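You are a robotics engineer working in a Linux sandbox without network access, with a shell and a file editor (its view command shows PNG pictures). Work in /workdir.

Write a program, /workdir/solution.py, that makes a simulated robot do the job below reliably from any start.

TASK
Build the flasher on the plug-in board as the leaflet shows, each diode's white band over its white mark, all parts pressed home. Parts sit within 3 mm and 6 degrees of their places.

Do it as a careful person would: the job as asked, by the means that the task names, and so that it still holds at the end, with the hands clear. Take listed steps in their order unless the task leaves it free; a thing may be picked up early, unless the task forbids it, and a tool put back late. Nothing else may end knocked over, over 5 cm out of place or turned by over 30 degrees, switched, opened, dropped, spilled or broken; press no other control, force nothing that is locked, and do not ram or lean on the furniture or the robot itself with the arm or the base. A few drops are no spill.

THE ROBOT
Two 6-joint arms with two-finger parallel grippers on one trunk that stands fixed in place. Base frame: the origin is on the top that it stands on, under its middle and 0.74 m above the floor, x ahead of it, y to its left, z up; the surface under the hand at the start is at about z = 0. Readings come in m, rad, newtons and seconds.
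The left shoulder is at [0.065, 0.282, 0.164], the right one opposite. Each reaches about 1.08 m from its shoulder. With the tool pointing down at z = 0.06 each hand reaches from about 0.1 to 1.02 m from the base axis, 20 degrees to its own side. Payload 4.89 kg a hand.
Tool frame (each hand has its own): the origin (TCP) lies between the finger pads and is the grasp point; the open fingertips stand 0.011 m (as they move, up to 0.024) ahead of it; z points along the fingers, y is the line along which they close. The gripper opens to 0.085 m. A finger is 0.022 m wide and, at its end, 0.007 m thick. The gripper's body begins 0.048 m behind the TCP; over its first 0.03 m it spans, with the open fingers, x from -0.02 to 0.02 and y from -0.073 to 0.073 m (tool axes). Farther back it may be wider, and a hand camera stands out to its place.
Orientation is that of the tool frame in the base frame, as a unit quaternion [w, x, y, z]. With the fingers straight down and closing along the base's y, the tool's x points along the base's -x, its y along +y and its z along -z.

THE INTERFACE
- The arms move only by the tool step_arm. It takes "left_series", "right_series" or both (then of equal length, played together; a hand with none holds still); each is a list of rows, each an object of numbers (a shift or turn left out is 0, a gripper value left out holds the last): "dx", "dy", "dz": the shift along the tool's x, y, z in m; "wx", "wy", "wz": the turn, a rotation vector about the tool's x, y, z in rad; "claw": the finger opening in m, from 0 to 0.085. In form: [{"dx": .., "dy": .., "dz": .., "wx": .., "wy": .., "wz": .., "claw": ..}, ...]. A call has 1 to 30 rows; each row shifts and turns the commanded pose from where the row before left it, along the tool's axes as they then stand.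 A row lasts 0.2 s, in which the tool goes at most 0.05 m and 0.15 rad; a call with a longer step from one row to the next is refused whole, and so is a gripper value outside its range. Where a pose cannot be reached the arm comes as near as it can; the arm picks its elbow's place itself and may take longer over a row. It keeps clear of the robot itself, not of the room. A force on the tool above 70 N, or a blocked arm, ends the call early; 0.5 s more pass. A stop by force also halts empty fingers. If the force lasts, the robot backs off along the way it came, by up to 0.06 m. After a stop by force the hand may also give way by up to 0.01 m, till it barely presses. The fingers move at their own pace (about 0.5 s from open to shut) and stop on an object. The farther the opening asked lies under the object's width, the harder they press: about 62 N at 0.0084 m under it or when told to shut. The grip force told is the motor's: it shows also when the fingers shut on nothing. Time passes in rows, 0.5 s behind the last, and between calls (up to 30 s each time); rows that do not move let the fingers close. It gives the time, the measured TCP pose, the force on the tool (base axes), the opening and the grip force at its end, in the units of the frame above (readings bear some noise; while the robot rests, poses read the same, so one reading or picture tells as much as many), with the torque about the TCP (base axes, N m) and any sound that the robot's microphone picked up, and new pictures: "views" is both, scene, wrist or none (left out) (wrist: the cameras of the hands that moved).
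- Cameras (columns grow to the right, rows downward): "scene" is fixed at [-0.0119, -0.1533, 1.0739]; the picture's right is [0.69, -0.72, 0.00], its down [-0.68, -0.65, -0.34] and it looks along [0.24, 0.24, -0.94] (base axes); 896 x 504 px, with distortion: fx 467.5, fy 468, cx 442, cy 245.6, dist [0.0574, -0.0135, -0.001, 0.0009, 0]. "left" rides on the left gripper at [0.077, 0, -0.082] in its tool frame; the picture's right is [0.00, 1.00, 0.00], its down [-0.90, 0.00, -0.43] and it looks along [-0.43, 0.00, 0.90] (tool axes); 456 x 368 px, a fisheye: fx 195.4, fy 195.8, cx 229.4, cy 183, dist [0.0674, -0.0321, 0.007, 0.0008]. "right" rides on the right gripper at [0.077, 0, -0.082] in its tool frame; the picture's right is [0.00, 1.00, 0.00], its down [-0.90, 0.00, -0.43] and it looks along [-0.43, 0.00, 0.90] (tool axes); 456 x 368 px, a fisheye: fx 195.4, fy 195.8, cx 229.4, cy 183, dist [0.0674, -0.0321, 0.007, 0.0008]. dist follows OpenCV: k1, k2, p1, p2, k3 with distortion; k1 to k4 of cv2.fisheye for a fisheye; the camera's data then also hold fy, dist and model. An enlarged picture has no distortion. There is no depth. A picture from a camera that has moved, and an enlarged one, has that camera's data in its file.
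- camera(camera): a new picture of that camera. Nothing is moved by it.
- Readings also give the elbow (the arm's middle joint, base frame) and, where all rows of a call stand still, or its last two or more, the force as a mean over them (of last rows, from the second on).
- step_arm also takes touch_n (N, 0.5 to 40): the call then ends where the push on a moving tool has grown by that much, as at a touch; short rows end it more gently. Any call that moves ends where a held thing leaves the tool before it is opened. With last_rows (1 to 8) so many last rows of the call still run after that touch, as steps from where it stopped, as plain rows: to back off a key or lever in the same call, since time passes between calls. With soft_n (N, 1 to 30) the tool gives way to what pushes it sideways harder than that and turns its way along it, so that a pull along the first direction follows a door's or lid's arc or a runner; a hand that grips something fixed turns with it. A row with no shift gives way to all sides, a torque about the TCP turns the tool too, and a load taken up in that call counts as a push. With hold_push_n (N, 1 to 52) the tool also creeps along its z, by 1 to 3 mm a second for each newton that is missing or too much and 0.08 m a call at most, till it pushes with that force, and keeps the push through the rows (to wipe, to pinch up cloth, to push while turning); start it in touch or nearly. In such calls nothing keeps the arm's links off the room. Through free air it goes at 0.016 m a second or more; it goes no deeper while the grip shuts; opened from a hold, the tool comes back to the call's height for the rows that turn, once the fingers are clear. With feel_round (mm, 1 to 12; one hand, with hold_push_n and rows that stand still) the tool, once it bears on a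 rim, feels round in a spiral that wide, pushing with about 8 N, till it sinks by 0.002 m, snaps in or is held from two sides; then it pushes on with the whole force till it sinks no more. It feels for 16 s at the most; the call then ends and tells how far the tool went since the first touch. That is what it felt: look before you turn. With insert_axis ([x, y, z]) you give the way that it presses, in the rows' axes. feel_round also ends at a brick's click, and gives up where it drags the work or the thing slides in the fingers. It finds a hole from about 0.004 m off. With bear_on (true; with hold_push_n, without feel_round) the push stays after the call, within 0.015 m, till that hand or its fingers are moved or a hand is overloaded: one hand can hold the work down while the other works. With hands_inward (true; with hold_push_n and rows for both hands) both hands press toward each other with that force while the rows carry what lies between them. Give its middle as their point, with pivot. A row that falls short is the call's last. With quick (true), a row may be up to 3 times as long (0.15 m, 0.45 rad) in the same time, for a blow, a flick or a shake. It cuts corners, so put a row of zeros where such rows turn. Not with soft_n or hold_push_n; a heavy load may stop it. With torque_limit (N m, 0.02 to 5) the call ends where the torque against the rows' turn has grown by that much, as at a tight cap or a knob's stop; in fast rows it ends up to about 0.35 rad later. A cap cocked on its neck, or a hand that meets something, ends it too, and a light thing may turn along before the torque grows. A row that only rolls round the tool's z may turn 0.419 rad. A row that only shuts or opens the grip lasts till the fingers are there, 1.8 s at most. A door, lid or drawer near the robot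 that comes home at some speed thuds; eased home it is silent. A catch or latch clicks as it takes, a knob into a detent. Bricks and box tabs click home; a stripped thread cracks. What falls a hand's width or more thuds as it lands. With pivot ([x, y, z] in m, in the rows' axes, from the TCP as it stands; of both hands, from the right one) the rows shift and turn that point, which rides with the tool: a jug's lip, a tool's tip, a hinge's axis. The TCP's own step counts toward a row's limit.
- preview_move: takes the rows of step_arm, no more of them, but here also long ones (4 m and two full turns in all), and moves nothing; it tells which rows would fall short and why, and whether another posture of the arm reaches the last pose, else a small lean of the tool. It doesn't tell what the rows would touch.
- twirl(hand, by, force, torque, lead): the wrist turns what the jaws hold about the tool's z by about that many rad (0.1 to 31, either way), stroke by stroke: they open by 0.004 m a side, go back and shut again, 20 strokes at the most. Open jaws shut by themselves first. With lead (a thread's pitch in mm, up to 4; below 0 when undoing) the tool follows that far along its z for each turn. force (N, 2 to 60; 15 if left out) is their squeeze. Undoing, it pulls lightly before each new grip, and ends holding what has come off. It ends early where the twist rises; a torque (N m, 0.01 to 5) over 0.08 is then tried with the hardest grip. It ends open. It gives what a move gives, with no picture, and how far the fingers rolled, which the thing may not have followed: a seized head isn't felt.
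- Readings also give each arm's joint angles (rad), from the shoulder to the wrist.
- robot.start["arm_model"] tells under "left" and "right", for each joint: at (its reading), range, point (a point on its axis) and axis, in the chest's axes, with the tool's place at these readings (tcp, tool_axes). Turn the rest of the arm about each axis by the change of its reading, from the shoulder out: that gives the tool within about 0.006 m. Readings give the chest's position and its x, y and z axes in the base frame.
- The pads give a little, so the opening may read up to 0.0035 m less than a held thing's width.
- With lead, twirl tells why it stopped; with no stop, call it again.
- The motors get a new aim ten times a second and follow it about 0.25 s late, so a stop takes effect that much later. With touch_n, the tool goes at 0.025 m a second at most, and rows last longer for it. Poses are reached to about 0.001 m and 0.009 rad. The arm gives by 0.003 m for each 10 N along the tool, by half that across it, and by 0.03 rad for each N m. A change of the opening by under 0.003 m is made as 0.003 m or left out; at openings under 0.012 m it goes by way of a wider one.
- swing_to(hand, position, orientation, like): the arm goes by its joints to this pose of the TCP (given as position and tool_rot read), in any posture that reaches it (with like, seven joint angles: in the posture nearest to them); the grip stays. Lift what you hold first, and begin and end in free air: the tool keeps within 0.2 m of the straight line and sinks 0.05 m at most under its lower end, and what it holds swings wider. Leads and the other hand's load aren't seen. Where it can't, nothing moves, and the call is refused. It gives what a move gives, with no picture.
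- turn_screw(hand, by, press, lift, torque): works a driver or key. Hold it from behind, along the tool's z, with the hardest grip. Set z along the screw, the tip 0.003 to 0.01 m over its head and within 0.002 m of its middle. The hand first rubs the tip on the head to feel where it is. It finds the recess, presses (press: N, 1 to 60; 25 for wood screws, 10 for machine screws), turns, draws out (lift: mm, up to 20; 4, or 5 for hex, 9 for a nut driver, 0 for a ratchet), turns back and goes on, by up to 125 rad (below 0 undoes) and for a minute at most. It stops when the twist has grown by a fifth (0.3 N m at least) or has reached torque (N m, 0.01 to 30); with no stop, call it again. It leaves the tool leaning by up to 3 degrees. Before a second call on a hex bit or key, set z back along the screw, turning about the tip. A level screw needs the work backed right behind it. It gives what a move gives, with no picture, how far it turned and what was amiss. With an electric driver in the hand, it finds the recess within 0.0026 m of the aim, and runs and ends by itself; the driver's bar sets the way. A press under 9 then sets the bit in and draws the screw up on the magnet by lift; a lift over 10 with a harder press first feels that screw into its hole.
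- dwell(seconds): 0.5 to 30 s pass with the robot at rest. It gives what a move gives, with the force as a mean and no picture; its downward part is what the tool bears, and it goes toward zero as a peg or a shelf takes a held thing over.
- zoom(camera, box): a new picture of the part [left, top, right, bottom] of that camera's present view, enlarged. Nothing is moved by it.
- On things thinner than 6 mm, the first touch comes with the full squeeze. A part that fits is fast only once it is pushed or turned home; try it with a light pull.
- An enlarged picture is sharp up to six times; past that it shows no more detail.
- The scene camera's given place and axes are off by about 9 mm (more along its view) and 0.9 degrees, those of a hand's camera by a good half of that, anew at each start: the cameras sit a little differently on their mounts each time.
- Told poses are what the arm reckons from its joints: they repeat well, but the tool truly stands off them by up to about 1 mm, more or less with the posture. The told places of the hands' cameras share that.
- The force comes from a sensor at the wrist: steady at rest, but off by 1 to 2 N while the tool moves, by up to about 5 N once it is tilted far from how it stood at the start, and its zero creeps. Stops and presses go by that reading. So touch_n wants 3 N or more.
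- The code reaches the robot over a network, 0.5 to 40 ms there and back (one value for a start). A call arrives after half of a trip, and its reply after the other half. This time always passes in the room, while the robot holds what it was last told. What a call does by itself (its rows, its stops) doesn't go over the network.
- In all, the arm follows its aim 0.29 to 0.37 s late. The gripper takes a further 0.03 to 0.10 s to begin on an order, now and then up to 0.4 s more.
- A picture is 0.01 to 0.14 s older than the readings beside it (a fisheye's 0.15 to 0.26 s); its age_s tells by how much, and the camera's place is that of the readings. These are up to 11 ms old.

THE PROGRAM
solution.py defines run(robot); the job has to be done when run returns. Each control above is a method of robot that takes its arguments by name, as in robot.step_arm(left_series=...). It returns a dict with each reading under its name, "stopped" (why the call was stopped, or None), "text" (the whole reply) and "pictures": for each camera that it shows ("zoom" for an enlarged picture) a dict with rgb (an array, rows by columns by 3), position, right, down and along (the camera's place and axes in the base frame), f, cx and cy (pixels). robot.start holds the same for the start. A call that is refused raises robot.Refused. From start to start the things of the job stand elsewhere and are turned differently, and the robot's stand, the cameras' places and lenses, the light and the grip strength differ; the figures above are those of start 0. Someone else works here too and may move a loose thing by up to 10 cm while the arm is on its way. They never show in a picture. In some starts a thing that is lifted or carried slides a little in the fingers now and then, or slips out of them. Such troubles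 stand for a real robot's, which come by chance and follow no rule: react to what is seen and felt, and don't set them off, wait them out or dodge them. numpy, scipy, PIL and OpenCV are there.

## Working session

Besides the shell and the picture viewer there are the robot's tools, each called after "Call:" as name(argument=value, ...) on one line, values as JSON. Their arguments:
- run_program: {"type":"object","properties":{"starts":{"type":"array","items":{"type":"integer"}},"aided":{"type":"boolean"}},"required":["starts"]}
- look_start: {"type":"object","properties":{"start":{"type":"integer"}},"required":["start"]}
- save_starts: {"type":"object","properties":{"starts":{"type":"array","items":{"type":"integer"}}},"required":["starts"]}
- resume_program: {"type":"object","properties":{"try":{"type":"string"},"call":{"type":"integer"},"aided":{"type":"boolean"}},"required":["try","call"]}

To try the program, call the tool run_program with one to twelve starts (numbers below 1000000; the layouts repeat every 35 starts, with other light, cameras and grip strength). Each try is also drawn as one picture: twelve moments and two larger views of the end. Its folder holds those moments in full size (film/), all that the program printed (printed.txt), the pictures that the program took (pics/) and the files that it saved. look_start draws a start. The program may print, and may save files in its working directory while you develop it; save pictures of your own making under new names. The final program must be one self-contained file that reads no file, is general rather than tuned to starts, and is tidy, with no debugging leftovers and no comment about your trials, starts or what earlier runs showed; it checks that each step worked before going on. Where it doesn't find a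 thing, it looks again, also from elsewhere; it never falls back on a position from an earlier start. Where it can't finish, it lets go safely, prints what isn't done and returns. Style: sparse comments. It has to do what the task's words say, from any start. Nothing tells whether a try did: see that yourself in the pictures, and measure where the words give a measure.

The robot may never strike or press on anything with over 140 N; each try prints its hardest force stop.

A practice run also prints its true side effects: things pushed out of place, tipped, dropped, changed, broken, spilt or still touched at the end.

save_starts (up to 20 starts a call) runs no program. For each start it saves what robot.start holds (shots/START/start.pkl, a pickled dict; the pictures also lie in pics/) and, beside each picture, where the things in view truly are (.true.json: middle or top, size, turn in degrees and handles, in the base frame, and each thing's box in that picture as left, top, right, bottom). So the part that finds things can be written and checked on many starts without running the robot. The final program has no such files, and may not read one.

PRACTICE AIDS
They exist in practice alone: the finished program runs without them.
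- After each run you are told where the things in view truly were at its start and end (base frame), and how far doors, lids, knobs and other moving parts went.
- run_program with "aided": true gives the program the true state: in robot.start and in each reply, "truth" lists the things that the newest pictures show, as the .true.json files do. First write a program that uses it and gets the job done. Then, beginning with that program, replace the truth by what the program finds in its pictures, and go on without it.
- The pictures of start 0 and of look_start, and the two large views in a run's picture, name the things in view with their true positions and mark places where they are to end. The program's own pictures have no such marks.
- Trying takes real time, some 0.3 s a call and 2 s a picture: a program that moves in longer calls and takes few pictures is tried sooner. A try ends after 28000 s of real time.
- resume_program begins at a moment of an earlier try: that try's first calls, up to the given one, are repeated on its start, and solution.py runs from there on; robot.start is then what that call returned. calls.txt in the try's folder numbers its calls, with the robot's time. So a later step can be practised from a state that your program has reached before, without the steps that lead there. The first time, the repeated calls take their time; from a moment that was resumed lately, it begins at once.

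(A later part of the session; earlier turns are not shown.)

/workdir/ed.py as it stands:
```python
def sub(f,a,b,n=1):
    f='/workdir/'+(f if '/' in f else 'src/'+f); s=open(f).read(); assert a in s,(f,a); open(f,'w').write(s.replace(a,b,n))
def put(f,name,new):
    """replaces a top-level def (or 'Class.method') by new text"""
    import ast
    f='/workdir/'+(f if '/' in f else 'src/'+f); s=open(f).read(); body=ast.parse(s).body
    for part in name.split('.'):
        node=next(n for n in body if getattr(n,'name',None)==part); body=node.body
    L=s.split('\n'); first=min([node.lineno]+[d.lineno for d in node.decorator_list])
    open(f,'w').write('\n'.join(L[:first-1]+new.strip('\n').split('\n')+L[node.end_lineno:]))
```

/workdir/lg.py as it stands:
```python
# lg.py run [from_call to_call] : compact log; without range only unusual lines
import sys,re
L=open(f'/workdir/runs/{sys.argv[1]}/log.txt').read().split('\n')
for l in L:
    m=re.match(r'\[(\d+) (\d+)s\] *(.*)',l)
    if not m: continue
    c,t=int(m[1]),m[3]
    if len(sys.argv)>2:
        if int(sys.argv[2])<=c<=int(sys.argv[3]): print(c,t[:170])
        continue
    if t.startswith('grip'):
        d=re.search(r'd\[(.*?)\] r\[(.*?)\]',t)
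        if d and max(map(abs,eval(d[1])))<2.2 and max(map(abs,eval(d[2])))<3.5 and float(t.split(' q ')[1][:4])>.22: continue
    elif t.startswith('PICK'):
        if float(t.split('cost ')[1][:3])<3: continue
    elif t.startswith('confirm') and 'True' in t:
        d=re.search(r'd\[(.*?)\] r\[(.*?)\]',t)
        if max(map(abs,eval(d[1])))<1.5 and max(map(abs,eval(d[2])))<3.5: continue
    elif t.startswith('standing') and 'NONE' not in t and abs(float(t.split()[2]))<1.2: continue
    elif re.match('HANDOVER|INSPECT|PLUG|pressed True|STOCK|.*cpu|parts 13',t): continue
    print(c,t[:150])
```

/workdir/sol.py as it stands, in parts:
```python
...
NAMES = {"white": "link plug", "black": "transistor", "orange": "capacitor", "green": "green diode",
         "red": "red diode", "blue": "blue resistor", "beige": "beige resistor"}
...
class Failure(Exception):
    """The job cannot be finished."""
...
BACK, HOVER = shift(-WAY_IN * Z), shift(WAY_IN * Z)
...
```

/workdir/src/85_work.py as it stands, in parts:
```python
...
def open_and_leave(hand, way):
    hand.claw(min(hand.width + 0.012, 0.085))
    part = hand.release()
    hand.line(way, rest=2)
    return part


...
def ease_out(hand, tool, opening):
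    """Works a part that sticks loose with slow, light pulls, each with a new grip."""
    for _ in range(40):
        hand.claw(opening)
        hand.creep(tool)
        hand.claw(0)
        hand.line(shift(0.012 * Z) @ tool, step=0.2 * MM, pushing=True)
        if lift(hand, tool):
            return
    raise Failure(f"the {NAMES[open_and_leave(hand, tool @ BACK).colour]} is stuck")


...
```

Call:
run_program(starts=[70,71,72,73,74,75,76,77,78,79,80,81])

```text
start 70: the program ran to its end; ended at 917 s after 585 calls; force stops 0; side effects: none; picture: runs/033_start70/film.png
truly, at the start (base frame, m): white link plug middle [0.186, 0.359, 0.009], turned 96.0 degrees; beige resistor middle [0.395, 0.113, 0.009], turned 117.0 degrees; red diode middle [0.089, 0.205, 0.009], turned 109.0 degrees; orange capacitor middle [0.074, 0.15, 0.009], turned -90.0 degrees; blue resistor middle [0.268, 0.395, 0.009], turned 157.0 degrees; white link plug middle [0.398, -0.055, 0.009], turned -107.0 degrees; black transistor middle [0.392, 0.025, 0.015], turned 68.0 degrees; orange capacitor middle [0.403, -0.281, 0.009], turned 124.0 degrees; blue resistor middle [0.089, -0.149, 0.009], turned 23.0 degrees; green diode middle [0.072, 0.085, 0.009], turned 175.0 degrees; white link plug middle [0.001, -0.217, 0.009], turned 46.0 degrees; beige resistor middle [0.313, -0.171, 0.021], turned 135.0 degrees; black transistor middle [0.349, -0.381, 0.015], turned -38.0 degrees; flasher leaflet middle [0.544, -0.018, 0.133], turned -87.0 degrees
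truly, at the end (base frame, m): white link plug middle [0.134, 0.038, 0.028], turned 90.0 degrees; beige resistor middle [0.298, 0.09, 0.028], turned 90.0 degrees; red diode middle [0.248, 0.09, 0.028], turned -90.0 degrees; orange capacitor middle [0.212, -0.072, 0.028], turned 90.0 degrees; blue resistor middle [0.298, -0.045, 0.028], turned 90.0 degrees; white link plug middle [0.184, -0.01, 0.028], turned -90.0 degrees; black transistor middle [0.168, 0.096, 0.028], turned -90.0 degrees; orange capacitor middle [0.212, 0.052, 0.028], turned -90.0 degrees; blue resistor middle [0.298, 0.025, 0.028], turned 90.0 degrees; green diode middle [0.248, -0.11, 0.028], turned -90.0 degrees; white link plug middle [0.134, -0.058, 0.028], turned 90.0 degrees; beige resistor middle [0.298, -0.11, 0.028], turned 90.0 degrees; black transistor middle [0.168, -0.104, 0.028], turned -90.0 degrees; horseshoe core middle [0.33, -0.695, 0.036], turned -86.0 degrees
truly, parts that move: teal kit box lid flap turns from 90 (shut) to 0 (open) degrees: 0 at the start, 0 to 0 on the way, 0 at the end; teal kit box left lid wing turns from 90 (shut) to 0 (open) degrees: 0 at the start, 0 to 0 on the way, 0 at the end
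seated 13 cpu 44 wall 863 robot 917 {}

start 71: the program ran to its end; ended at 908 s after 591 calls; force stops 0; side effects: none; picture: runs/033_start71/film.png
truly, at the start (base frame, m): white link plug middle [0.554, 0.216, 0.009], turned 154.0 degrees; beige resistor middle [0.374, 0.103, 0.009], turned -116.0 degrees; red diode middle [0.248, 0.108, 0.009], turned -65.0 degrees; orange capacitor middle [0.185, 0.092, 0.009], turned 22.0 degrees; blue resistor middle [0.483, -0.015, 0.009], turned -95.0 degrees; white link plug middle [0.453, 0.143, 0.009], turned -4.0 degrees; black transistor middle [0.47, -0.095, 0.015], turned 94.0 degrees; orange capacitor middle [0.053, -0.23, 0.009], turned 106.0 degrees; blue resistor middle [0.146, -0.001, 0.009], turned -3.0 degrees; green diode middle [0.169, -0.199, 0.009], turned -32.0 degrees; white link plug middle [0.126, -0.064, 0.009], turned 34.0 degrees; beige resistor middle [0.413, -0.237, 0.009], turned 48.0 degrees; black transistor middle [0.045, -0.147, 0.015], turned 32.0 degrees; flasher leaflet middle [0.646, -0.138, 0.133], turned -96.0 degrees; parts holder middle [0.357, -0.318, 0.01], turned -90.0 degrees; parts holder middle [0.32, 0.213, 0.01], turned -95.0 degrees
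truly, at the end (base frame, m): white link plug middle [0.284, -0.06, 0.028], turned 90.0 degrees; beige resistor middle [0.398, -0.16, 0.028], turned 90.0 degrees; red diode middle [0.348, 0.04, 0.029], turned -90.0 degrees; orange capacitor middle [0.312, -0.122, 0.028], turned -90.0 degrees; blue resistor middle [0.398, -0.095, 0.028], turned 90.0 degrees; white link plug middle [0.234, -0.012, 0.028], turned 90.0 degrees; black transistor middle [0.268, -0.154, 0.028], turned -90.0 degrees; orange capacitor middle [0.312, 0.002, 0.028], turned -90.0 degrees; blue resistor middle [0.398, -0.025, 0.028], turned -90.0 degrees; green diode middle [0.348, -0.16, 0.028], turned -90.0 degrees; white link plug middle [0.234, -0.108, 0.028], turned 90.0 degrees; beige resistor middle [0.398, 0.04, 0.028], turned 90.0 degrees; black transistor middle [0.268, 0.046, 0.028], turned -90.0 degrees; horseshoe core middle [0.43, -0.745, 0.036], turned -86.0 degrees; thumb nut middle [0.305, -0.68, 0.007], turned -90.0 degrees
truly, parts that move: teal kit box left lid wing turns from 90 (shut) to 0 (open) degrees: 0 at the start, 0 to 0 on the way, 0 at the end; teal kit box lid turns from 90 (shut) to 0 (open) degrees: 0 at the start, 0 to 0 on the way, 0 at the end; teal kit box right lid wing turns from 90 (shut) to 0 (open) degrees: 0 at the start, 0 to 0 on the way, 0 at the end; teal kit box lid flap turns from 90 (shut) to 0 (open) degrees: 0 at the start, 0 to 0 on the way, 0 at the end
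seated 13 cpu 37 wall 849 robot 908 {}

start 72: the program ran to its end; ended at 949 s after 590 calls; force stops 0; side effects: none; picture: runs/033_start72/film.png
truly, at the start (base frame, m): white link plug middle [0.149, 0.026, 0.009], turned 173.0 degrees; beige resistor middle [0.549, 0.28, 0.009], turned -137.0 degrees; red diode middle [0.235, 0.404, 0.009], turned 135.0 degrees; orange capacitor middle [0.436, 0.444, 0.009], turned -66.0 degrees; blue resistor middle [0.481, 0.153, 0.009], turned -69.0 degrees; white link plug middle [0.522, 0.357, 0.009], turned -103.0 degrees; black transistor middle [0.371, 0.203, 0.017], turned -59.0 degrees; orange capacitor middle [0.227, -0.133, 0.009], turned 0.0 degrees; blue resistor middle [0.476, -0.101, 0.009], turned 134.0 degrees; green diode middle [0.148, -0.065, 0.009], turned 67.0 degrees; white link plug middle [0.414, -0.315, 0.009], turned 83.0 degrees; beige resistor middle [0.064, -0.173, 0.009], turned 37.0 degrees; black transistor middle [0.198, -0.337, 0.015], turned 36.0 degrees; flasher leaflet middle [0.624, -0.022, 0.133], turned -92.0 degrees; parts holder middle [0.334, -0.212, 0.01], turned -90.0 degrees
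truly, at the end (base frame, m): white link plug middle [0.284, 0.04, 0.028], turned 90.0 degrees; beige resistor middle [0.398, -0.06, 0.028], turned 90.0 degrees; red diode middle [0.348, 0.14, 0.028], turned -90.0 degrees; orange capacitor middle [0.312, -0.022, 0.028], turned -90.0 degrees; blue resistor middle [0.398, 0.075, 0.028], turned 90.0 degrees; white link plug middle [0.234, -0.008, 0.028], turned -90.0 degrees; black transistor middle [0.268, -0.054, 0.028], turned -90.0 degrees; orange capacitor middle [0.312, 0.102, 0.028], turned 90.0 degrees; blue resistor middle [0.398, 0.005, 0.028], turned 90.0 degrees; green diode middle [0.348, -0.06, 0.028], turned -90.0 degrees; white link plug middle [0.234, 0.088, 0.028], turned -90.0 degrees; beige resistor middle [0.398, 0.14, 0.028], turned -90.0 degrees; black transistor middle [0.268, 0.146, 0.028], turned -90.0 degrees; horseshoe core middle [0.43, -0.645, 0.036], turned -86.0 degrees; red coil middle [0.332, -0.67, 0.024], turned -96.0 degrees; thumb nut middle [0.305, -0.58, 0.007], turned -90.0 degrees
truly, parts that move: teal kit box lid flap turns from 90 (shut) to 0 (open) degrees: 0 at the start, 0 to 0 on the way, 0 at the end; teal kit box lid turns from 90 (shut) to 0 (open) degrees: 0 at the start, 0 to 0 on the way, 0 at the end; teal kit box left lid wing turns from 90 (shut) to 0 (open) degrees: 0 at the start, 0 to 0 on the way, 0 at the end
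seated 13 cpu 39 wall 853 robot 949 {}

start 73: the program ran to its end; ended at 992 s after 610 calls; force stops 0; side effects: none; picture: runs/033_start73/film.png
truly, at the start (base frame, m): white link plug middle [0.426, 0.137, 0.009], turned -126.0 degrees; beige resistor middle [0.459, 0.371, 0.009], turned -41.0 degrees; red diode middle [0.496, 0.277, 0.009], turned 178.0 degrees; orange capacitor middle [0.19, 0.346, 0.009], turned 19.0 degrees; blue resistor middle [0.308, 0.37, 0.009], turned 133.0 degrees; white link plug middle [0.431, -0.148, 0.009], turned -110.0 degrees; black transistor middle [0.106, 0.081, 0.015], turned -53.0 degrees; orange capacitor middle [0.136, -0.095, 0.009], turned 169.0 degrees; blue resistor middle [0.103, -0.287, 0.009], turned -60.0 degrees; green diode middle [0.066, -0.071, 0.009], turned -163.0 degrees; white link plug middle [0.25, -0.35, 0.009], turned 29.0 degrees; beige resistor middle [0.437, -0.071, 0.009], turned -44.0 degrees; flasher leaflet middle [0.583, -0.031, 0.133], turned -88.0 degrees; parts holder middle [0.28, 0.24, 0.01], turned -90.0 degrees; parts holder middle [0.28, -0.26, 0.01], turned -90.0 degrees
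truly, at the end (base frame, m): white link plug middle [0.184, -0.058, 0.028], turned -90.0 degrees; beige resistor middle [0.348, 0.09, 0.028], turned 90.0 degrees; red diode middle [0.298, 0.09, 0.028], turned -90.0 degrees; orange capacitor middle [0.262, -0.072, 0.028], turned 90.0 degrees; blue resistor middle [0.348, 0.025, 0.028], turned -90.0 degrees; white link plug middle [0.184, 0.038, 0.028], turned 90.0 degrees; black transistor middle [0.218, -0.104, 0.028], turned -90.0 degrees; orange capacitor middle [0.262, 0.052, 0.028], turned 90.0 degrees; blue resistor middle [0.348, -0.045, 0.028], turned -90.0 degrees; green diode middle [0.298, -0.11, 0.028], turned -90.0 degrees; white link plug middle [0.234, -0.01, 0.028], turned -90.0 degrees; beige resistor middle [0.348, -0.11, 0.028], turned -90.0 degrees; black transistor middle [0.218, 0.096, 0.028], turned -90.0 degrees; horseshoe core middle [0.38, -0.695, 0.036], turned -86.0 degrees
truly, parts that move: teal kit box lid flap turns from 90 (shut) to 0 (open) degrees: 0 at the start, 0 to 0 on the way, 0 at the end; teal kit box lid turns from 90 (shut) to 0 (open) degrees: 0 at the start, 0 to 0 on the way, 0 at the end; teal kit box left lid wing turns from 90 (shut) to 0 (open) degrees: 0 at the start, 0 to 0 on the way, 0 at the end
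seated 13 cpu 42 wall 935 robot 992 {'feel': 3, 'slip': 1}

start 74: the program ran to its end; ended at 1315 s after 708 calls; force stops 0; side effects: none; picture: runs/033_start74/film.png
truly, at the start (base frame, m): white link plug middle [0.384, 0.714, 0.009], turned 84.0 degrees; beige resistor middle [0.144, 0.53, 0.009], turned 131.0 degrees; red diode middle [0.179, 0.344, 0.009], turned -112.0 degrees; orange capacitor middle [0.498, 0.492, 0.009], turned 134.0 degrees; blue resistor middle [0.416, 0.506, 0.009], turned -87.0 degrees; white link plug middle [0.1, 0.612, 0.009], turned -77.0 degrees; black transistor middle [0.275, 0.767, 0.015], turned 53.0 degrees; orange capacitor middle [0.494, 0.257, 0.009], turned 108.0 degrees; blue resistor middle [0.283, 0.172, 0.009], turned 119.0 degrees; green diode middle [0.236, -0.068, 0.009], turned -52.0 degrees; white link plug middle [0.101, 0.115, 0.009], turned -5.0 degrees; beige resistor middle [0.128, -0.019, 0.009], turned -113.0 degrees; black transistor middle [0.463, 0.185, 0.015], turned -171.0 degrees; parts holder middle [0.33, 0.09, 0.01], turned -90.0 degrees; parts case middle [0.135, 1.065, 0.009], turned -94.0 degrees; flasher leaflet middle [0.658, 0.307, 0.133], turned -88.0 degrees
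truly, at the end (base frame, m): white link plug middle [0.234, 0.292, 0.028], turned -90.0 degrees; beige resistor middle [0.398, 0.44, 0.028], turned -90.0 degrees; red diode middle [0.348, 0.44, 0.028], turned -90.0 degrees; orange capacitor middle [0.312, 0.278, 0.028], turned 90.0 degrees; blue resistor middle [0.398, 0.375, 0.028], turned -90.0 degrees; white link plug middle [0.234, 0.388, 0.028], turned -90.0 degrees; black transistor middle [0.268, 0.246, 0.028], turned -90.0 degrees; orange capacitor middle [0.312, 0.402, 0.028], turned 90.0 degrees; blue resistor middle [0.398, 0.305, 0.028], turned -90.0 degrees; green diode middle [0.348, 0.24, 0.028], turned -90.0 degrees; white link plug middle [0.284, 0.34, 0.028], turned 90.0 degrees; beige resistor middle [0.398, 0.24, 0.028], turned -90.0 degrees; black transistor middle [0.268, 0.446, 0.028], turned -90.0 degrees; parts holder middle [0.33, 0.59, 0.01], turned -90.0 degrees; horseshoe core middle [0.43, -0.345, 0.036], turned -86.0 degrees
truly, parts that move: teal kit box lid flap turns from 90 (shut) to 0 (open) degrees: 0 at the start, 0 to 0 on the way, 0 at the end
seated 13 cpu 98 wall 1188 robot 1315 {'the fingers shut on nothing': 1, 'short': 2, 'feel': 1}

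start 75: the program ran to its end; ended at 972 s after 605 calls; force stops 0; side effects: none; picture: runs/033_start75/film.png
truly, at the start (base frame, m): white link plug middle [0.365, 0.362, 0.009], turned -107.0 degrees; beige resistor middle [0.494, 0.079, 0.009], turned -80.0 degrees; red diode middle [0.127, -0.057, 0.009], turned 17.0 degrees; orange capacitor middle [0.504, 0.213, 0.009], turned 42.0 degrees; blue resistor middle [0.172, 0.295, 0.009], turned 58.0 degrees; white link plug middle [0.283, 0.377, 0.009], turned -131.0 degrees; black transistor middle [0.132, 0.126, 0.015], turned -166.0 degrees; orange capacitor middle [0.156, -0.122, 0.009], turned 105.0 degrees; blue resistor middle [0.074, -0.243, 0.009], turned 146.0 degrees; green diode middle [0.397, -0.185, 0.021], turned 111.0 degrees; white link plug middle [0.339, -0.379, 0.009], turned -41.0 degrees; beige resistor middle [0.179, -0.383, 0.009], turned -94.0 degrees; black transistor middle [0.413, -0.39, 0.015], turned -104.0 degrees; flasher leaflet middle [0.656, 0.013, 0.133], turned -87.0 degrees; parts holder middle [0.33, -0.26, 0.01], turned -90.0 degrees; parts holder middle [0.33, 0.24, 0.01], turned -90.0 degrees
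truly, at the end (base frame, m): white link plug middle [0.284, -0.01, 0.028], turned 90.0 degrees; beige resistor middle [0.398, 0.09, 0.028], turned 90.0 degrees; red diode middle [0.348, 0.09, 0.028], turned -90.0 degrees; orange capacitor middle [0.312, 0.052, 0.028], turned -90.0 degrees; blue resistor middle [0.398, 0.025, 0.028], turned -90.0 degrees; white link plug middle [0.234, 0.038, 0.028], turned -90.0 degrees; black transistor middle [0.268, 0.096, 0.028], turned -90.0 degrees; orange capacitor middle [0.312, -0.072, 0.028], turned 90.0 degrees; blue resistor middle [0.398, -0.045, 0.028], turned 90.0 degrees; green diode middle [0.348, -0.11, 0.029], turned -90.0 degrees; white link plug middle [0.234, -0.058, 0.028], turned 90.0 degrees; beige resistor middle [0.398, -0.11, 0.028], turned -90.0 degrees; black transistor middle [0.268, -0.104, 0.028], turned -90.0 degrees; horseshoe core middle [0.43, -0.695, 0.036], turned -86.0 degrees; thumb nut middle [0.305, -0.63, 0.007], turned -90.0 degrees; red coil middle [0.332, -0.72, 0.024], turned -96.0 degrees
truly, parts that move: teal kit box lid flap turns from 90 (shut) to 0 (open) degrees: 0 at the start, 0 to 0 on the way, 0 at the end; teal kit box lid turns from 90 (shut) to 0 (open) degrees: 0 at the start, 0 to 0 on the way, 0 at the end
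seated 13 cpu 42 wall 868 robot 972 {'the transistor is not where it was': 1}

start 76: the program ran to its end; ended at 989 s after 604 calls; force stops 0; side effects: none; picture: runs/033_start76/film.png
truly, at the start (base frame, m): white link plug middle [0.581, 0.35, 0.009], turned 35.0 degrees; beige resistor middle [0.484, 0.374, 0.009], turned -150.0 degrees; red diode middle [0.231, 0.397, 0.009], turned -112.0 degrees; orange capacitor middle [0.362, 0.439, 0.009], turned 104.0 degrees; blue resistor middle [0.509, 0.186, 0.021], turned 163.0 degrees; white link plug middle [0.096, 0.043, 0.009], turned -165.0 degrees; black transistor middle [0.489, 0.287, 0.015], turned -10.0 degrees; orange capacitor middle [0.162, -0.102, 0.009], turned -119.0 degrees; blue resistor middle [0.492, -0.105, 0.009], turned -67.0 degrees; green diode middle [0.139, -0.308, 0.009], turned -73.0 degrees; white link plug middle [0.225, -0.351, 0.009], turned 18.0 degrees; beige resistor middle [0.104, -0.212, 0.009], turned -52.0 degrees; black transistor middle [0.486, -0.196, 0.015], turned 55.0 degrees; flasher leaflet middle [0.641, 0.076, 0.133], turned -88.0 degrees; parts holder middle [0.33, -0.21, 0.01], turned -90.0 degrees; parts holder middle [0.33, 0.29, 0.01], turned -90.0 degrees
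truly, at the end (base frame, m): white link plug middle [0.234, -0.008, 0.028], turned 90.0 degrees; beige resistor middle [0.398, 0.14, 0.028], turned 90.0 degrees; red diode middle [0.348, 0.14, 0.028], turned -90.0 degrees; orange capacitor middle [0.312, 0.102, 0.028], turned -90.0 degrees; blue resistor middle [0.398, 0.005, 0.028], turned 90.0 degrees; white link plug middle [0.284, 0.04, 0.028], turned -90.0 degrees; black transistor middle [0.268, 0.146, 0.028], turned -90.0 degrees; orange capacitor middle [0.312, -0.022, 0.028], turned 90.0 degrees; blue resistor middle [0.398, 0.075, 0.028], turned -90.0 degrees; green diode middle [0.348, -0.06, 0.028], turned -90.0 degrees; white link plug middle [0.234, 0.088, 0.028], turned 90.0 degrees; beige resistor middle [0.398, -0.06, 0.028], turned -90.0 degrees; black transistor middle [0.268, -0.054, 0.028], turned -90.0 degrees; horseshoe core middle [0.43, -0.645, 0.036], turned -86.0 degrees; red coil middle [0.332, -0.67, 0.024], turned -96.0 degrees; thumb nut middle [0.305, -0.58, 0.007], turned -90.0 degrees
truly, parts that move: teal kit box left lid wing turns from 90 (shut) to 0 (open) degrees: 0 at the start, 0 to 0 on the way, 0 at the end; teal kit box lid flap turns from 90 (shut) to 0 (open) degrees: 0 at the start, 0 to 0 on the way, 0 at the end; teal kit box lid turns from 90 (shut) to 0 (open) degrees: 0 at the start, 0 to 0 on the way, 0 at the end
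seated 13 cpu 41 wall 910 robot 989 {'feel': 1}

start 77: the program ran to its end; ended at 956 s after 622 calls; force stops 0; side effects: none; picture: runs/033_start77/film.png
truly, at the start (base frame, m): white link plug middle [0.117, 0.183, 0.009], turned 156.0 degrees; beige resistor middle [0.139, -0.091, 0.009], turned 161.0 degrees; red diode middle [0.502, 0.005, 0.009], turned 170.0 degrees; orange capacitor middle [0.184, 0.088, 0.009], turned -1.0 degrees; blue resistor middle [0.53, 0.156, 0.009], turned 98.0 degrees; white link plug middle [0.506, 0.088, 0.009], turned -151.0 degrees; black transistor middle [0.401, 0.324, 0.015], turned -9.0 degrees; orange capacitor middle [0.096, -0.023, 0.009], turned 179.0 degrees; blue resistor middle [0.338, -0.397, 0.009], turned -82.0 degrees; green diode middle [0.483, -0.444, 0.009], turned -77.0 degrees; white link plug middle [0.513, -0.23, 0.009], turned -102.0 degrees; beige resistor middle [0.163, -0.317, 0.009], turned -134.0 degrees; black transistor middle [0.502, -0.064, 0.015], turned -34.0 degrees; flasher leaflet middle [0.66, -0.116, 0.133], turned -89.0 degrees; parts holder middle [0.33, -0.31, 0.01], turned -90.0 degrees; parts holder middle [0.33, 0.19, 0.01], turned -90.0 degrees
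truly, at the end (base frame, m): white link plug middle [0.234, -0.012, 0.028], turned 90.0 degrees; beige resistor middle [0.398, 0.04, 0.028], turned -90.0 degrees; red diode middle [0.348, 0.04, 0.028], turned -90.0 degrees; orange capacitor middle [0.312, -0.122, 0.028], turned 90.0 degrees; blue resistor middle [0.398, -0.095, 0.028], turned 90.0 degrees; white link plug middle [0.234, -0.108, 0.028], turned -90.0 degrees; black transistor middle [0.268, 0.046, 0.028], turned -90.0 degrees; orange capacitor middle [0.312, 0.002, 0.028], turned -90.0 degrees; blue resistor middle [0.398, -0.025, 0.028], turned -90.0 degrees; green diode middle [0.348, -0.16, 0.028], turned -90.0 degrees; white link plug middle [0.284, -0.06, 0.028], turned -90.0 degrees; beige resistor middle [0.398, -0.16, 0.028], turned 90.0 degrees; black transistor middle [0.268, -0.154, 0.028], turned -90.0 degrees; horseshoe core middle [0.43, -0.745, 0.036], turned -86.0 degrees; thumb nut middle [0.305, -0.68, 0.007], turned -90.0 degrees
truly, parts that move: teal kit box lid turns from 90 (shut) to 0 (open) degrees: 0 at the start, 0 to 0 on the way, 0 at the end; teal kit box right lid wing turns from 90 (shut) to 0 (open) degrees: 0 at the start, 0 to 0 on the way, 0 at the end
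seated 13 cpu 40 wall 888 robot 956 {'slip': 1, 'feel': 2, 'the pins missed their sockets': 1}

start 78: the program ran to its end; ended at 961 s after 610 calls; force stops 0; side effects: none; picture: runs/033_start78/film.png
truly, at the start (base frame, m): white link plug middle [0.425, 0.39, 0.009], turned -6.0 degrees; beige resistor middle [0.125, 0.062, 0.009], turned -80.0 degrees; red diode middle [0.17, 0.324, 0.009], turned 167.0 degrees; orange capacitor middle [0.468, 0.077, 0.009], turned -4.0 degrees; blue resistor middle [0.298, 0.428, 0.009], turned 122.0 degrees; white link plug middle [0.101, 0.138, 0.009], turned 60.0 degrees; black transistor middle [0.432, 0.21, 0.015], turned -93.0 degrees; orange capacitor middle [0.233, -0.297, 0.009], turned 108.0 degrees; blue resistor middle [0.067, -0.281, 0.009], turned -142.0 degrees; green diode middle [0.176, -0.102, 0.009], turned -53.0 degrees; white link plug middle [0.166, -0.205, 0.009], turned 7.0 degrees; beige resistor middle [0.396, -0.352, 0.009], turned -108.0 degrees; black transistor middle [0.105, -0.113, 0.015], turned 164.0 degrees; flasher leaflet middle [0.648, 0.117, 0.133], turned -90.0 degrees; parts holder middle [0.33, 0.29, 0.01], turned -90.0 degrees; parts holder middle [0.33, -0.21, 0.01], turned -90.0 degrees
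truly, at the end (base frame, m): white link plug middle [0.234, 0.088, 0.028], turned 90.0 degrees; beige resistor middle [0.398, -0.06, 0.028], turned 90.0 degrees; red diode middle [0.348, 0.14, 0.028], turned -90.0 degrees; orange capacitor middle [0.312, 0.102, 0.028], turned 90.0 degrees; blue resistor middle [0.398, 0.005, 0.028], turned 90.0 degrees; white link plug middle [0.284, 0.04, 0.028], turned -90.0 degrees; black transistor middle [0.268, 0.146, 0.028], turned -90.0 degrees; orange capacitor middle [0.312, -0.022, 0.028], turned -90.0 degrees; blue resistor middle [0.398, 0.075, 0.028], turned -90.0 degrees; green diode middle [0.348, -0.06, 0.028], turned -90.0 degrees; white link plug middle [0.234, -0.008, 0.028], turned 90.0 degrees; beige resistor middle [0.398, 0.14, 0.028], turned -90.0 degrees; black transistor middle [0.268, -0.054, 0.028], turned -90.0 degrees; horseshoe core middle [0.43, -0.645, 0.036], turned -86.0 degrees; red coil middle [0.332, -0.67, 0.024], turned -96.0 degrees; thumb nut middle [0.305, -0.58, 0.007], turned -90.0 degrees
truly, parts that move: teal kit box left lid wing turns from 90 (shut) to 0 (open) degrees: 0 at the start, 0 to 0 on the way, 0 at the end; teal kit box lid flap turns from 90 (shut) to 0 (open) degrees: 0 at the start, 0 to 0 on the way, 0 at the end
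seated 13 cpu 42 wall 890 robot 961 {'the fingers shut on nothing': 1, 'feel': 1}

start 79: the program ran to its end; ended at 973 s after 600 calls; force stops 0; side effects: none; picture: runs/033_start79/film.png
truly, at the start (base frame, m): white link plug middle [0.494, 0.217, 0.009], turned -125.0 degrees; beige resistor middle [0.515, 0.328, 0.009], turned -19.0 degrees; red diode middle [0.32, 0.394, 0.009], turned -68.0 degrees; orange capacitor middle [0.23, 0.209, 0.009], turned 145.0 degrees; blue resistor middle [0.479, 0.104, 0.009], turned -107.0 degrees; white link plug middle [0.224, 0.415, 0.009], turned 46.0 degrees; black transistor middle [0.35, 0.203, 0.019], turned 22.0 degrees; orange capacitor middle [0.075, -0.092, 0.009], turned -10.0 degrees; blue resistor middle [0.145, 0.097, 0.009], turned -18.0 degrees; green diode middle [0.168, -0.293, 0.009], turned -64.0 degrees; white link plug middle [0.144, -0.02, 0.009], turned 136.0 degrees; beige resistor middle [0.469, -0.104, 0.009], turned -12.0 degrees; black transistor middle [0.251, -0.362, 0.015], turned 127.0 degrees; flasher leaflet middle [0.646, 0.061, 0.133], turned -93.0 degrees; parts holder middle [0.33, -0.21, 0.01], turned -90.0 degrees; parts holder middle [0.323, 0.295, 0.01], turned -93.0 degrees
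truly, at the end (base frame, m): white link plug middle [0.234, -0.008, 0.028], turned -90.0 degrees; beige resistor middle [0.398, -0.06, 0.028], turned -90.0 degrees; red diode middle [0.348, 0.14, 0.028], turned -90.0 degrees; orange capacitor middle [0.312, -0.022, 0.028], turned 90.0 degrees; blue resistor middle [0.398, 0.075, 0.028], turned 90.0 degrees; white link plug middle [0.284, 0.04, 0.028], turned -90.0 degrees; black transistor middle [0.268, -0.054, 0.028], turned -90.0 degrees; orange capacitor middle [0.312, 0.102, 0.028], turned 90.0 degrees; blue resistor middle [0.398, 0.005, 0.028], turned -90.0 degrees; green diode middle [0.348, -0.06, 0.028], turned -90.0 degrees; white link plug middle [0.234, 0.088, 0.028], turned -90.0 degrees; beige resistor middle [0.398, 0.14, 0.028], turned 90.0 degrees; black transistor middle [0.268, 0.146, 0.028], turned -90.0 degrees; horseshoe core middle [0.43, -0.645, 0.036], turned -86.0 degrees; red coil middle [0.332, -0.67, 0.024], turned -96.0 degrees; thumb nut middle [0.305, -0.58, 0.007], turned -90.0 degrees
truly, parts that move: teal kit box lid flap turns from 90 (shut) to 0 (open) degrees: 0 at the start, 0 to 0 on the way, 0 at the end; teal kit box lid turns from 90 (shut) to 0 (open) degrees: 0 at the start, 0 to 0 on the way, 0 at the end
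seated 13 cpu 39 wall 881 robot 973 {'slip': 1}

start 80: the program ran to its end; ended at 951 s after 597 calls; force stops 0; side effects: none; picture: runs/033_start80/film.png
truly, at the start (base frame, m): white link plug middle [0.144, 0.106, 0.009], turned 2.0 degrees; beige resistor middle [0.54, 0.2, 0.009], turned 32.0 degrees; red diode middle [0.186, 0.168, 0.009], turned -89.0 degrees; orange capacitor middle [0.252, 0.318, 0.009], turned -38.0 degrees; blue resistor middle [0.34, 0.106, 0.013], turned -93.0 degrees; white link plug middle [0.393, 0.104, 0.009], turned 159.0 degrees; black transistor middle [0.481, 0.119, 0.015], turned -96.0 degrees; orange capacitor middle [0.066, -0.134, 0.009], turned 19.0 degrees; green diode middle [0.147, -0.026, 0.009], turned -62.0 degrees; white link plug middle [0.47, -0.197, 0.009], turned -116.0 degrees; beige resistor middle [0.414, -0.45, 0.009], turned 91.0 degrees; black transistor middle [0.384, -0.223, 0.015], turned 136.0 degrees; flasher leaflet middle [0.643, -0.143, 0.133], turned -97.0 degrees; parts holder middle [0.33, -0.31, 0.01], turned -90.0 degrees; parts holder middle [0.33, 0.19, 0.01], turned -90.0 degrees
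truly, at the end (base frame, m): white link plug middle [0.284, -0.06, 0.028], turned 90.0 degrees; beige resistor middle [0.398, -0.16, 0.028], turned 90.0 degrees; red diode middle [0.348, 0.04, 0.028], turned -90.0 degrees; orange capacitor middle [0.312, 0.002, 0.028], turned -90.0 degrees; blue resistor middle [0.398, -0.095, 0.028], turned 90.0 degrees; white link plug middle [0.234, -0.108, 0.028], turned 90.0 degrees; black transistor middle [0.268, 0.046, 0.028], turned -90.0 degrees; orange capacitor middle [0.312, -0.122, 0.028], turned 90.0 degrees; blue resistor middle [0.398, -0.025, 0.028], turned 90.0 degrees; green diode middle [0.348, -0.16, 0.028], turned -90.0 degrees; white link plug middle [0.234, -0.012, 0.028], turned -90.0 degrees; beige resistor middle [0.398, 0.04, 0.028], turned -90.0 degrees; black transistor middle [0.268, -0.154, 0.028], turned -90.0 degrees; horseshoe core middle [0.43, -0.745, 0.036], turned -86.0 degrees; thumb nut middle [0.305, -0.68, 0.007], turned -90.0 degrees
truly, parts that move: teal kit box left lid wing turns from 90 (shut) to 0 (open) degrees: 0 at the start, 0 to 0 on the way, 0 at the end; teal kit box left back ear turns from 90 (shut) to 0 (open) degrees: 0 at the start, 0 to 0 on the way, 0 at the end; teal kit box lid flap turns from 90 (shut) to 0 (open) degrees: 0 at the start, 0 to 0 on the way, 0 at the end
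seated 13 cpu 39 wall 849 robot 951 {'feel': 1}

start 81: the program ran to its end; ended at 1185 s after 781 calls; force stops 0; side effects: none; picture: runs/033_start81/film.png
truly, at the start (base frame, m): white link plug middle [0.123, -0.036, 0.009], turned -24.0 degrees; beige resistor middle [0.223, 0.347, 0.009], turned 47.0 degrees; red diode middle [0.472, 0.182, 0.009], turned -27.0 degrees; orange capacitor middle [0.194, -0.008, 0.009], turned -35.0 degrees; blue resistor middle [0.142, 0.144, 0.009], turned -135.0 degrees; white link plug middle [0.487, 0.086, 0.009], turned -94.0 degrees; black transistor middle [0.446, 0.336, 0.015], turned 172.0 degrees; orange capacitor middle [0.337, -0.179, 0.01], turned 178.0 degrees; blue resistor middle [0.171, -0.138, 0.009], turned 65.0 degrees; green diode middle [0.09, 0.05, 0.009], turned 21.0 degrees; white link plug middle [0.451, -0.411, 0.009], turned 144.0 degrees; beige resistor middle [0.138, -0.217, 0.009], turned 18.0 degrees; black transistor middle [0.072, -0.151, 0.015], turned 103.0 degrees; flasher leaflet middle [0.644, -0.117, 0.133], turned -94.0 degrees; parts holder middle [0.33, -0.26, 0.01], turned -90.0 degrees
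truly, at the end (base frame, m): white link plug middle [0.234, -0.058, 0.028], turned 90.0 degrees; beige resistor middle [0.398, -0.11, 0.028], turned -90.0 degrees; red diode middle [0.348, 0.09, 0.028], turned -90.0 degrees; orange capacitor middle [0.312, -0.072, 0.028], turned -90.0 degrees; blue resistor middle [0.398, 0.025, 0.028], turned -90.0 degrees; white link plug middle [0.284, -0.01, 0.028], turned -90.0 degrees; black transistor middle [0.268, 0.096, 0.028], turned -90.0 degrees; orange capacitor middle [0.312, 0.052, 0.028], turned -90.0 degrees; blue resistor middle [0.398, -0.045, 0.028], turned -90.0 degrees; green diode middle [0.348, -0.11, 0.028], turned -90.0 degrees; white link plug middle [0.234, 0.038, 0.028], turned -90.0 degrees; beige resistor middle [0.398, 0.09, 0.028], turned -90.0 degrees; black transistor middle [0.268, -0.104, 0.028], turned -90.0 degrees; horseshoe core middle [0.43, -0.695, 0.036], turned -86.0 degrees; thumb nut middle [0.305, -0.63, 0.007], turned -90.0 degrees; red coil middle [0.332, -0.72, 0.024], turned -96.0 degrees
seated 13 cpu 65 wall 1143 robot 1185 {'slip': 2, 'no link plug is in sight': 1}
```

```bash
cd /workdir; cp sol.py v/sol_033.py; python3 lg.py 033_start81 | grep -v "^[0-9]* standing\|^[0-9]* grip" | cut -c1-150 | head -60; echo; python3 lg.py 033_start77 | grep -v "^[0-9]* standing" | cut -c1-150 | head -30
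```

```text
158 step_arm {'left_series': 15} stopped in row 8 (left hand): the held thing left the tool; the commanded pose is now the measured one []
158 carry_on raised Slip [309.4, -18.3, 87.2]
158 REFRESH [309.4, -18.3, 87.2] 0.16
258 step_arm {'left_series': 30} stopped in row 24 (left hand): the held thing left the tool; the commanded pose is now the measured one ['heard: thud
258 carry_on raised Slip [394.3, 194.6, 263.1]
258 REFRESH [394.3, 194.6, 263.1] 0.16
264 parts 12
377 fetch raised Setback no link plug is in sight
513 PICK orange right rough cost 5.1 tilt 0 open 66 [188.6, -13.8, 8.9] up [0. 1. 0.] lead 35
519 LAY right
524 REFRESH [353.9, -260.2, 28.9] 0.07
530 confirm orange False views [296, 297, 298] d[0.0, 0.0, 0.0] r[0.0, 0.0, 0.0] lead 49 [353.9, -260.2, 28.9]
773 REVIEW

190 grip r view 130 q 0.36 lead 29 d[2.9, 0.2, -3.6] r[-0.0, -1.1, -0.1] at [-2.9, -0.3, 21.3] other d[0.5, -0.1, 0.0]
224 step_arm {'left_series': 18} stopped in row 6 (left hand): the held thing left the tool; the commanded pose is now the measured one []
224 carry_on raised Slip [303.5, -46.8, 128.9]
224 REFRESH [303.5, -46.8, 128.9] 0.16
362 step_arm {'right_series': 5, 'hold_push_n': 12, 'feel_round': 4, 'insert_axis': 3} stopped in row 5 (right hand): it sank and bears again, or is h
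363 carry_on raised Setback the pins missed their sockets
367 grip r view 181 q 0.36 lead 11 d[1.0, 0.2, -7.7] r[-1.1, 0.5, -0.1] at [0.3, 1.1, 24.8] other d[0.5, 0.1, 0.9]
378 PICK orange left z cost 3.6 tilt 0 open 55 [96.0, -15.3, 8.9] up [-0. -1. -0.] lead 24
407 step_arm {'right_series': 5, 'hold_push_n': 12, 'feel_round': 4, 'insert_axis': 3} stopped in row 5 (right hand): it sank and bears again, or is h
464 grip l view 209 q 0.50 lead 26 d[0.2, 0.3, -2.4] r[-0.0, -0.5, -0.2] at [-0.4, 0.3, 20.2] other d[0.3, -0.7, -0.3]
602 grip r view 251 q 0.45 lead 27 d[1.2, -0.0, -2.6] r[-0.0, -0.1, 0.1] at [-1.6, 0.6, 21.3] other d[-0.1, 0.3, -0.2]
613 REVIEW
```

```bash
cd /workdir; python3 lg.py 033_start81 236 395 | cut -c1-140 | head -24; python3 lg.py 033_start77 352 376 | cut -c1-200; python3 lg.py 033_start73 | grep -v "^[0-9]* standing" | cut -c1-150 | head; grep -h "feel_round" runs/033*/log.txt | cut -c95-300
```

```text
239 standing white 0.2 [144, 145]
239 PICK white right z cost 2.4 tilt 0 open 55 [118.7, -42.5, 8.9] up [-0.  1.  0.] lead 21
242 confirm white True views [146] d[0.6, 0.2, 0.4] r[0.0, 0.0, 0.0] lead 39 
246 HANDOVER from right
250 grip r view 148 q 0.36 lead 40 d[3.1, -3.2, 0.3] r[-0.2, -0.2, -0.6] at [3.1, 8.3, 18.7] other d[0.5, -0.2, 0.1]
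257 grip l view 150 q 0.52 lead 46 d[0.0, -0.9, 0.7] r[-1.1, 0.2, -0.1] at [0.7, -0.0, 15.7] other d[0.8, 0.6, 0.2]
258 step_arm {'left_series': 30} stopped in row 24 (left hand): the held thing left the tool; the commanded pose is now the measured one ['h
258 carry_on raised Slip [394.3, 194.6, 263.1]
258 REFRESH [394.3, 194.6, 263.1] 0.16
264 parts 12
264 STOCK
377 parts 13 [('blu', 0.71, 35), ('ora', 0.7, 22), ('ora', 0.57, 35), ('blu', 0.55, 38), ('red', 0.47, 45), ('gre', 0.46, 28), ('whi', 0.45,
377 take_stock cpu 17
377 fetch raised Setback no link plug is in sight
377 PICK white right x cost 2.8 tilt 26 open 52 [340.1, -154.7, 29.5] up [-0.28  0.95 -0.15] lead 19
380 confirm white True views [255] d[0.8, -0.2, 0.6] r[0.7, 0.1, -0.9] lead 18 
384 HANDOVER from right
389 grip r view 257 q 0.44 lead 14 d[0.9, 0.1, -0.4] r[1.8, -0.1, -0.1] at [0.0, 0.9, 19.7] other d[-0.5, 0.6, -0.4]
353 INSPECT
356 grip r view 178 q 0.46 lead 35 d[0.0, -1.3, -1.1] r[1.5, 0.2, -0.1] at [-0.5, 0.1, 17.2] other d[1.1, -0.5, 0.7]
357 PLUG right ('orange', -18, -62, 90) sockets [0.0, 0.4, -0.0] view 179
362 step_arm {'right_series': 5, 'hold_push_n': 12, 'feel_round': 4, 'insert_axis': 3} stopped in row 5 (right hand): it sank and bears again, or is held from two sides; the 
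363 carry_on raised Setback the pins missed their sockets
364 INSPECT
367 grip r view 181 q 0.36 lead 11 d[1.0, 0.2, -7.7] r[-1.1, 0.5, -0.1] at [0.3, 1.1, 24.8] other d[0.5, 0.1, 0.9]
368 PLUG right ('orange', -18, -62, 90) sockets [0.4, 0.3, -0.0] view 182
374 pressed True off [1.0, 0.5, -0.4] on board [-16.7, -61.4, 12.1] F [-1.5 -0.5  5.1]
229 step_arm {'right_series': 5, 'hold_push_n': 12, 'feel_round': 4, 'insert_axis': 3} stopped in row 5 (right hand): it sank and bears again, or is h
244 step_arm {'right_series': 22} stopped in row 21 (right hand): the held thing left the tool; the commanded pose is now the measured one []
244 carry_on raised Slip [312.2, -44.6, 93.4]
244 REFRESH [312.2, -44.6, 93.4] 0.16
312 grip l view 160 q 0.35 lead 29 d[-0.0, 0.5, 0.2] r[-7.8, -0.1, -0.0] at [-0.6, 0.1, 17.6] other d[0.7, -0.5, -1.4]
319 step_arm {'left_series': 5, 'hold_push_n': 12, 'feel_round': 4, 'insert_axis': 3} stopped in row 5 (left hand): it sank and bears again, or is hel
387 grip l view 180 q 0.49 lead 35 d[-0.1, -3.3, -4.8] r[1.9, 0.3, 0.1] at [-3.0, -0.1, 21.5] other d[1.0, -0.1, 0.5]
447 grip l view 198 q 0.37 lead 32 d[0.4, -1.3, -1.4] r[3.8, 0.2, 0.2] at [-1.2, 0.4, 17.8] other d[0.6, 1.0, 1.0]
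458 step_arm {'left_series': 5, 'hold_push_n': 12, 'feel_round': 4, 'insert_axis': 3} stopped in row 5 (left hand): it sank and bears again, or is hel
511 grip l view 216 q 0.53 lead 24 d[-0.2, 3.3, -0.9] r[-3.2, -0.0, -0.1] at [0.0, -0.2, 23.6] other d[0.1, -0.2, 0.1]
 3} stopped in row 5 (right hand): it sank and bears again, or is held from two sides; the commanded pose is now the measured one []
3} stopped in row 5 (left hand): it sank and bears again, or is held from two sides; the commanded pose is now the measured one []
3} stopped in row 5 (left hand): it sank and bears again, or is held from two sides; the commanded pose is now the measured one []
: 3} stopped in row 5 (right hand): it sank and bears again, or is held from two sides; the commanded pose is now the measured one []
 3} stopped in row 5 (right hand): it sank and bears again, or is held from two sides; the commanded pose is now the measured one []
 3} stopped in row 5 (right hand): it sank and bears again, or is held from two sides; the commanded pose is now the measured one []
 3} stopped in row 5 (right hand): it sank and bears again, or is held from two sides; the commanded pose is now the measured one []
 3} stopped in row 5 (right hand): it sank and bears again, or is held from two sides; the commanded pose is now the measured one []
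3} stopped in row 5 (left hand): it sank and bears again, or is held from two sides; the commanded pose is now the measured one []
```

```bash
cd /workdir; python3 - <<'E'
from ed import *
sub('85_work.py','''    raise Failure(f"the {NAMES[open_and_leave(hand, tool @ BACK).colour]} is stuck")''','''    part = open_and_leave(hand, tool @ BACK)
    raise Failure(f"the {NAMES[part.colour]} is stuck")''')
E
grep -n "^def \|^class " src/50_fit.py; sed -n '/^def fit_outline/,$p' src/50_fit.py | head -5; awk '/^def (fit_holder|fit_leaflet|fit_edges|outline)/,0' src/50_fit.py | head -80; grep -n "#" src/*.py | grep -v -- "-----"
```

```text
14:def likeness(tone, *colours):
29:def edge_maps(tone):
42:def box_edges(half, count):
52:class Evidence:
231:def distinct(poses, scores, count):
241:def fit_outline(views, guess, outline, inward, channel, reach, swing):
260:def rectangle(half_x, half_y, count):
267:def fit_holder(views, guess, reach, swing):
272:def fit_leaflet(views, guess):
280:def overhead(views, points, blockers):
294:def blobs(views, middle, reach, colours, ground, blockers):
317:def views_of(views, middle, blockers):
def fit_outline(views, guess, outline, inward, channel, reach, swing):
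    """The level pose near a guess at which a thing's outline stands out most in one mix of the colour channels."""
    views = [view for view in views if view.shows(carry(guess, outline)).sum() > 2]
    images, best = [view.tone(1) @ np.float32(channel) for view in views], guess
    ticks = np.linspace(-1, 1, 9)
def fit_holder(views, guess, reach, swing):
    outline, inward = rectangle(*HOLDER_SIZE[:2] / 2, 16)
    return fit_outline(views, guess, outline + HOLDER_SIZE[2] / 2 * Z, inward, (1, 0, 0), reach, swing)


def fit_leaflet(views, guess):
    outline, inward = rectangle(LEAFLET_SIZE[2] / 2, LEAFLET_SIZE[1] / 2, 16)
    upright = LEAFLET_PLATE @ pose(about(Y, -np.pi / 2))
    outline, inward = carry(upright, outline), inward @ upright[:3, :3].T
    low = outline[:, 2] < 0.16
    return fit_outline(views, guess, outline[low], inward[low], (-1.5, 0, 2), 0.18, 0.25)


def overhead(views, points, blockers):
    """The median of what the pictures show at these points of a level, where nothing hides them."""
    count, layers = np.zeros(points.shape[:2], int), np.full((8,) + points.shape, np.nan, np.float32)
    for view in views:
        seen = view.shows(points) & (count < len(layers))
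        if seen.any():
            seen[seen] = view.open_to(points[seen], blockers)
            layers[(count[seen], *np.nonzero(seen))] = view.sample(view.tone(1), points)[seen]
            count += seen
    layers.sort(0)
    middle = [np.take_along_axis(layers, k[None, ..., None], 0)[0] for k in (np.maximum(count - 1, 0) // 2, count // 2)]
    return np.nan_to_num(sum(middle) / 2), count > 0


def blobs(views, middle, reach, colours, ground, blockers):
    """For each colour, the places where a patch of it stands out, best first, with their strength."""
    cell = 2 * MM
    xs, ys = (np.arange(-half, half, cell) for half in reach)
    points = middle * [1, 1, 0] + grid(xs, ys, [0.019])
    points[:, 2] += 0.024 * (point_gaps(points - 0.005 * Z, ground).min(1) < -4 * MM)
    points = points.reshape(len(xs), len(ys), 3)
    tone, known = overhead(views, points, blockers)

    def mean(image, blur):
        return cv2.GaussianBlur(image * known, (0, 0), blur) / (cv2.GaussianBlur(np.float32(known), (0, 0), blur) + 0.1)

    lighter = np.tanh((mean(tone[..., 1] + 1, 2) - mean(tone[..., 1] + 1, 12)) / 0.15)
    found = {}
    for colour, likely in zip(colours, likeness(tone, *colours)):
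        if colour in ("white", "beige"):
            likely = likely * (0.5 + 0.5 * lighter)
        strength = (mean(likely, 3.5) - 0.8 * mean(likely, 14)) * known
        peaks = np.nonzero((strength >= cv2.dilate(strength, np.ones((11, 11), np.uint8))) & (strength > 0.1))
        found[colour] = sorted(zip(strength[peaks], points[peaks]), key=lambda peak: -peak[0])
    return found


def views_of(views, middle, blockers):
    """The sharpest picture of a spot from each place that has it in the open."""
    corners = middle + grid([-0.02, 0.02], [-0.02, 0.02], [0])
    showing = [view for view in views if view.shows(corners).all() and view.open_to(corners, blockers).sum() >= 2]
    return list({tuple(view.eye.round(2)): view for view in sorted(showing, key=lambda view: view.f)}.values())


src/10_head.py:16:# The board's frame: origin in the middle of its top, x toward the +9 V rail, y to the left.
src/10_head.py:22:# The leaflet's steps: colour, place on the board (mm) and the turn of the part's long axis (degrees).
src/10_head.py:36:# A part's frame: origin in the middle of its body, x along it, pins toward -z, a diode's band toward -x.
src/20_geom.py:67:# A solid is a rounded box, held as one row: middle (3), axes (9), half size (3), radius of the rounding.
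src/30_arm.py:3:GUARD = 0.024  # the robot refuses to bring its links closer than this to a hand
src/50_fit.py:3:# Colours against the board's grey: log(red / green), log(blue / green), log(green).
src/80_holds.py:8:# A hold is the tool's pose in the part's frame. A pick without a width takes the part by its corners.
```

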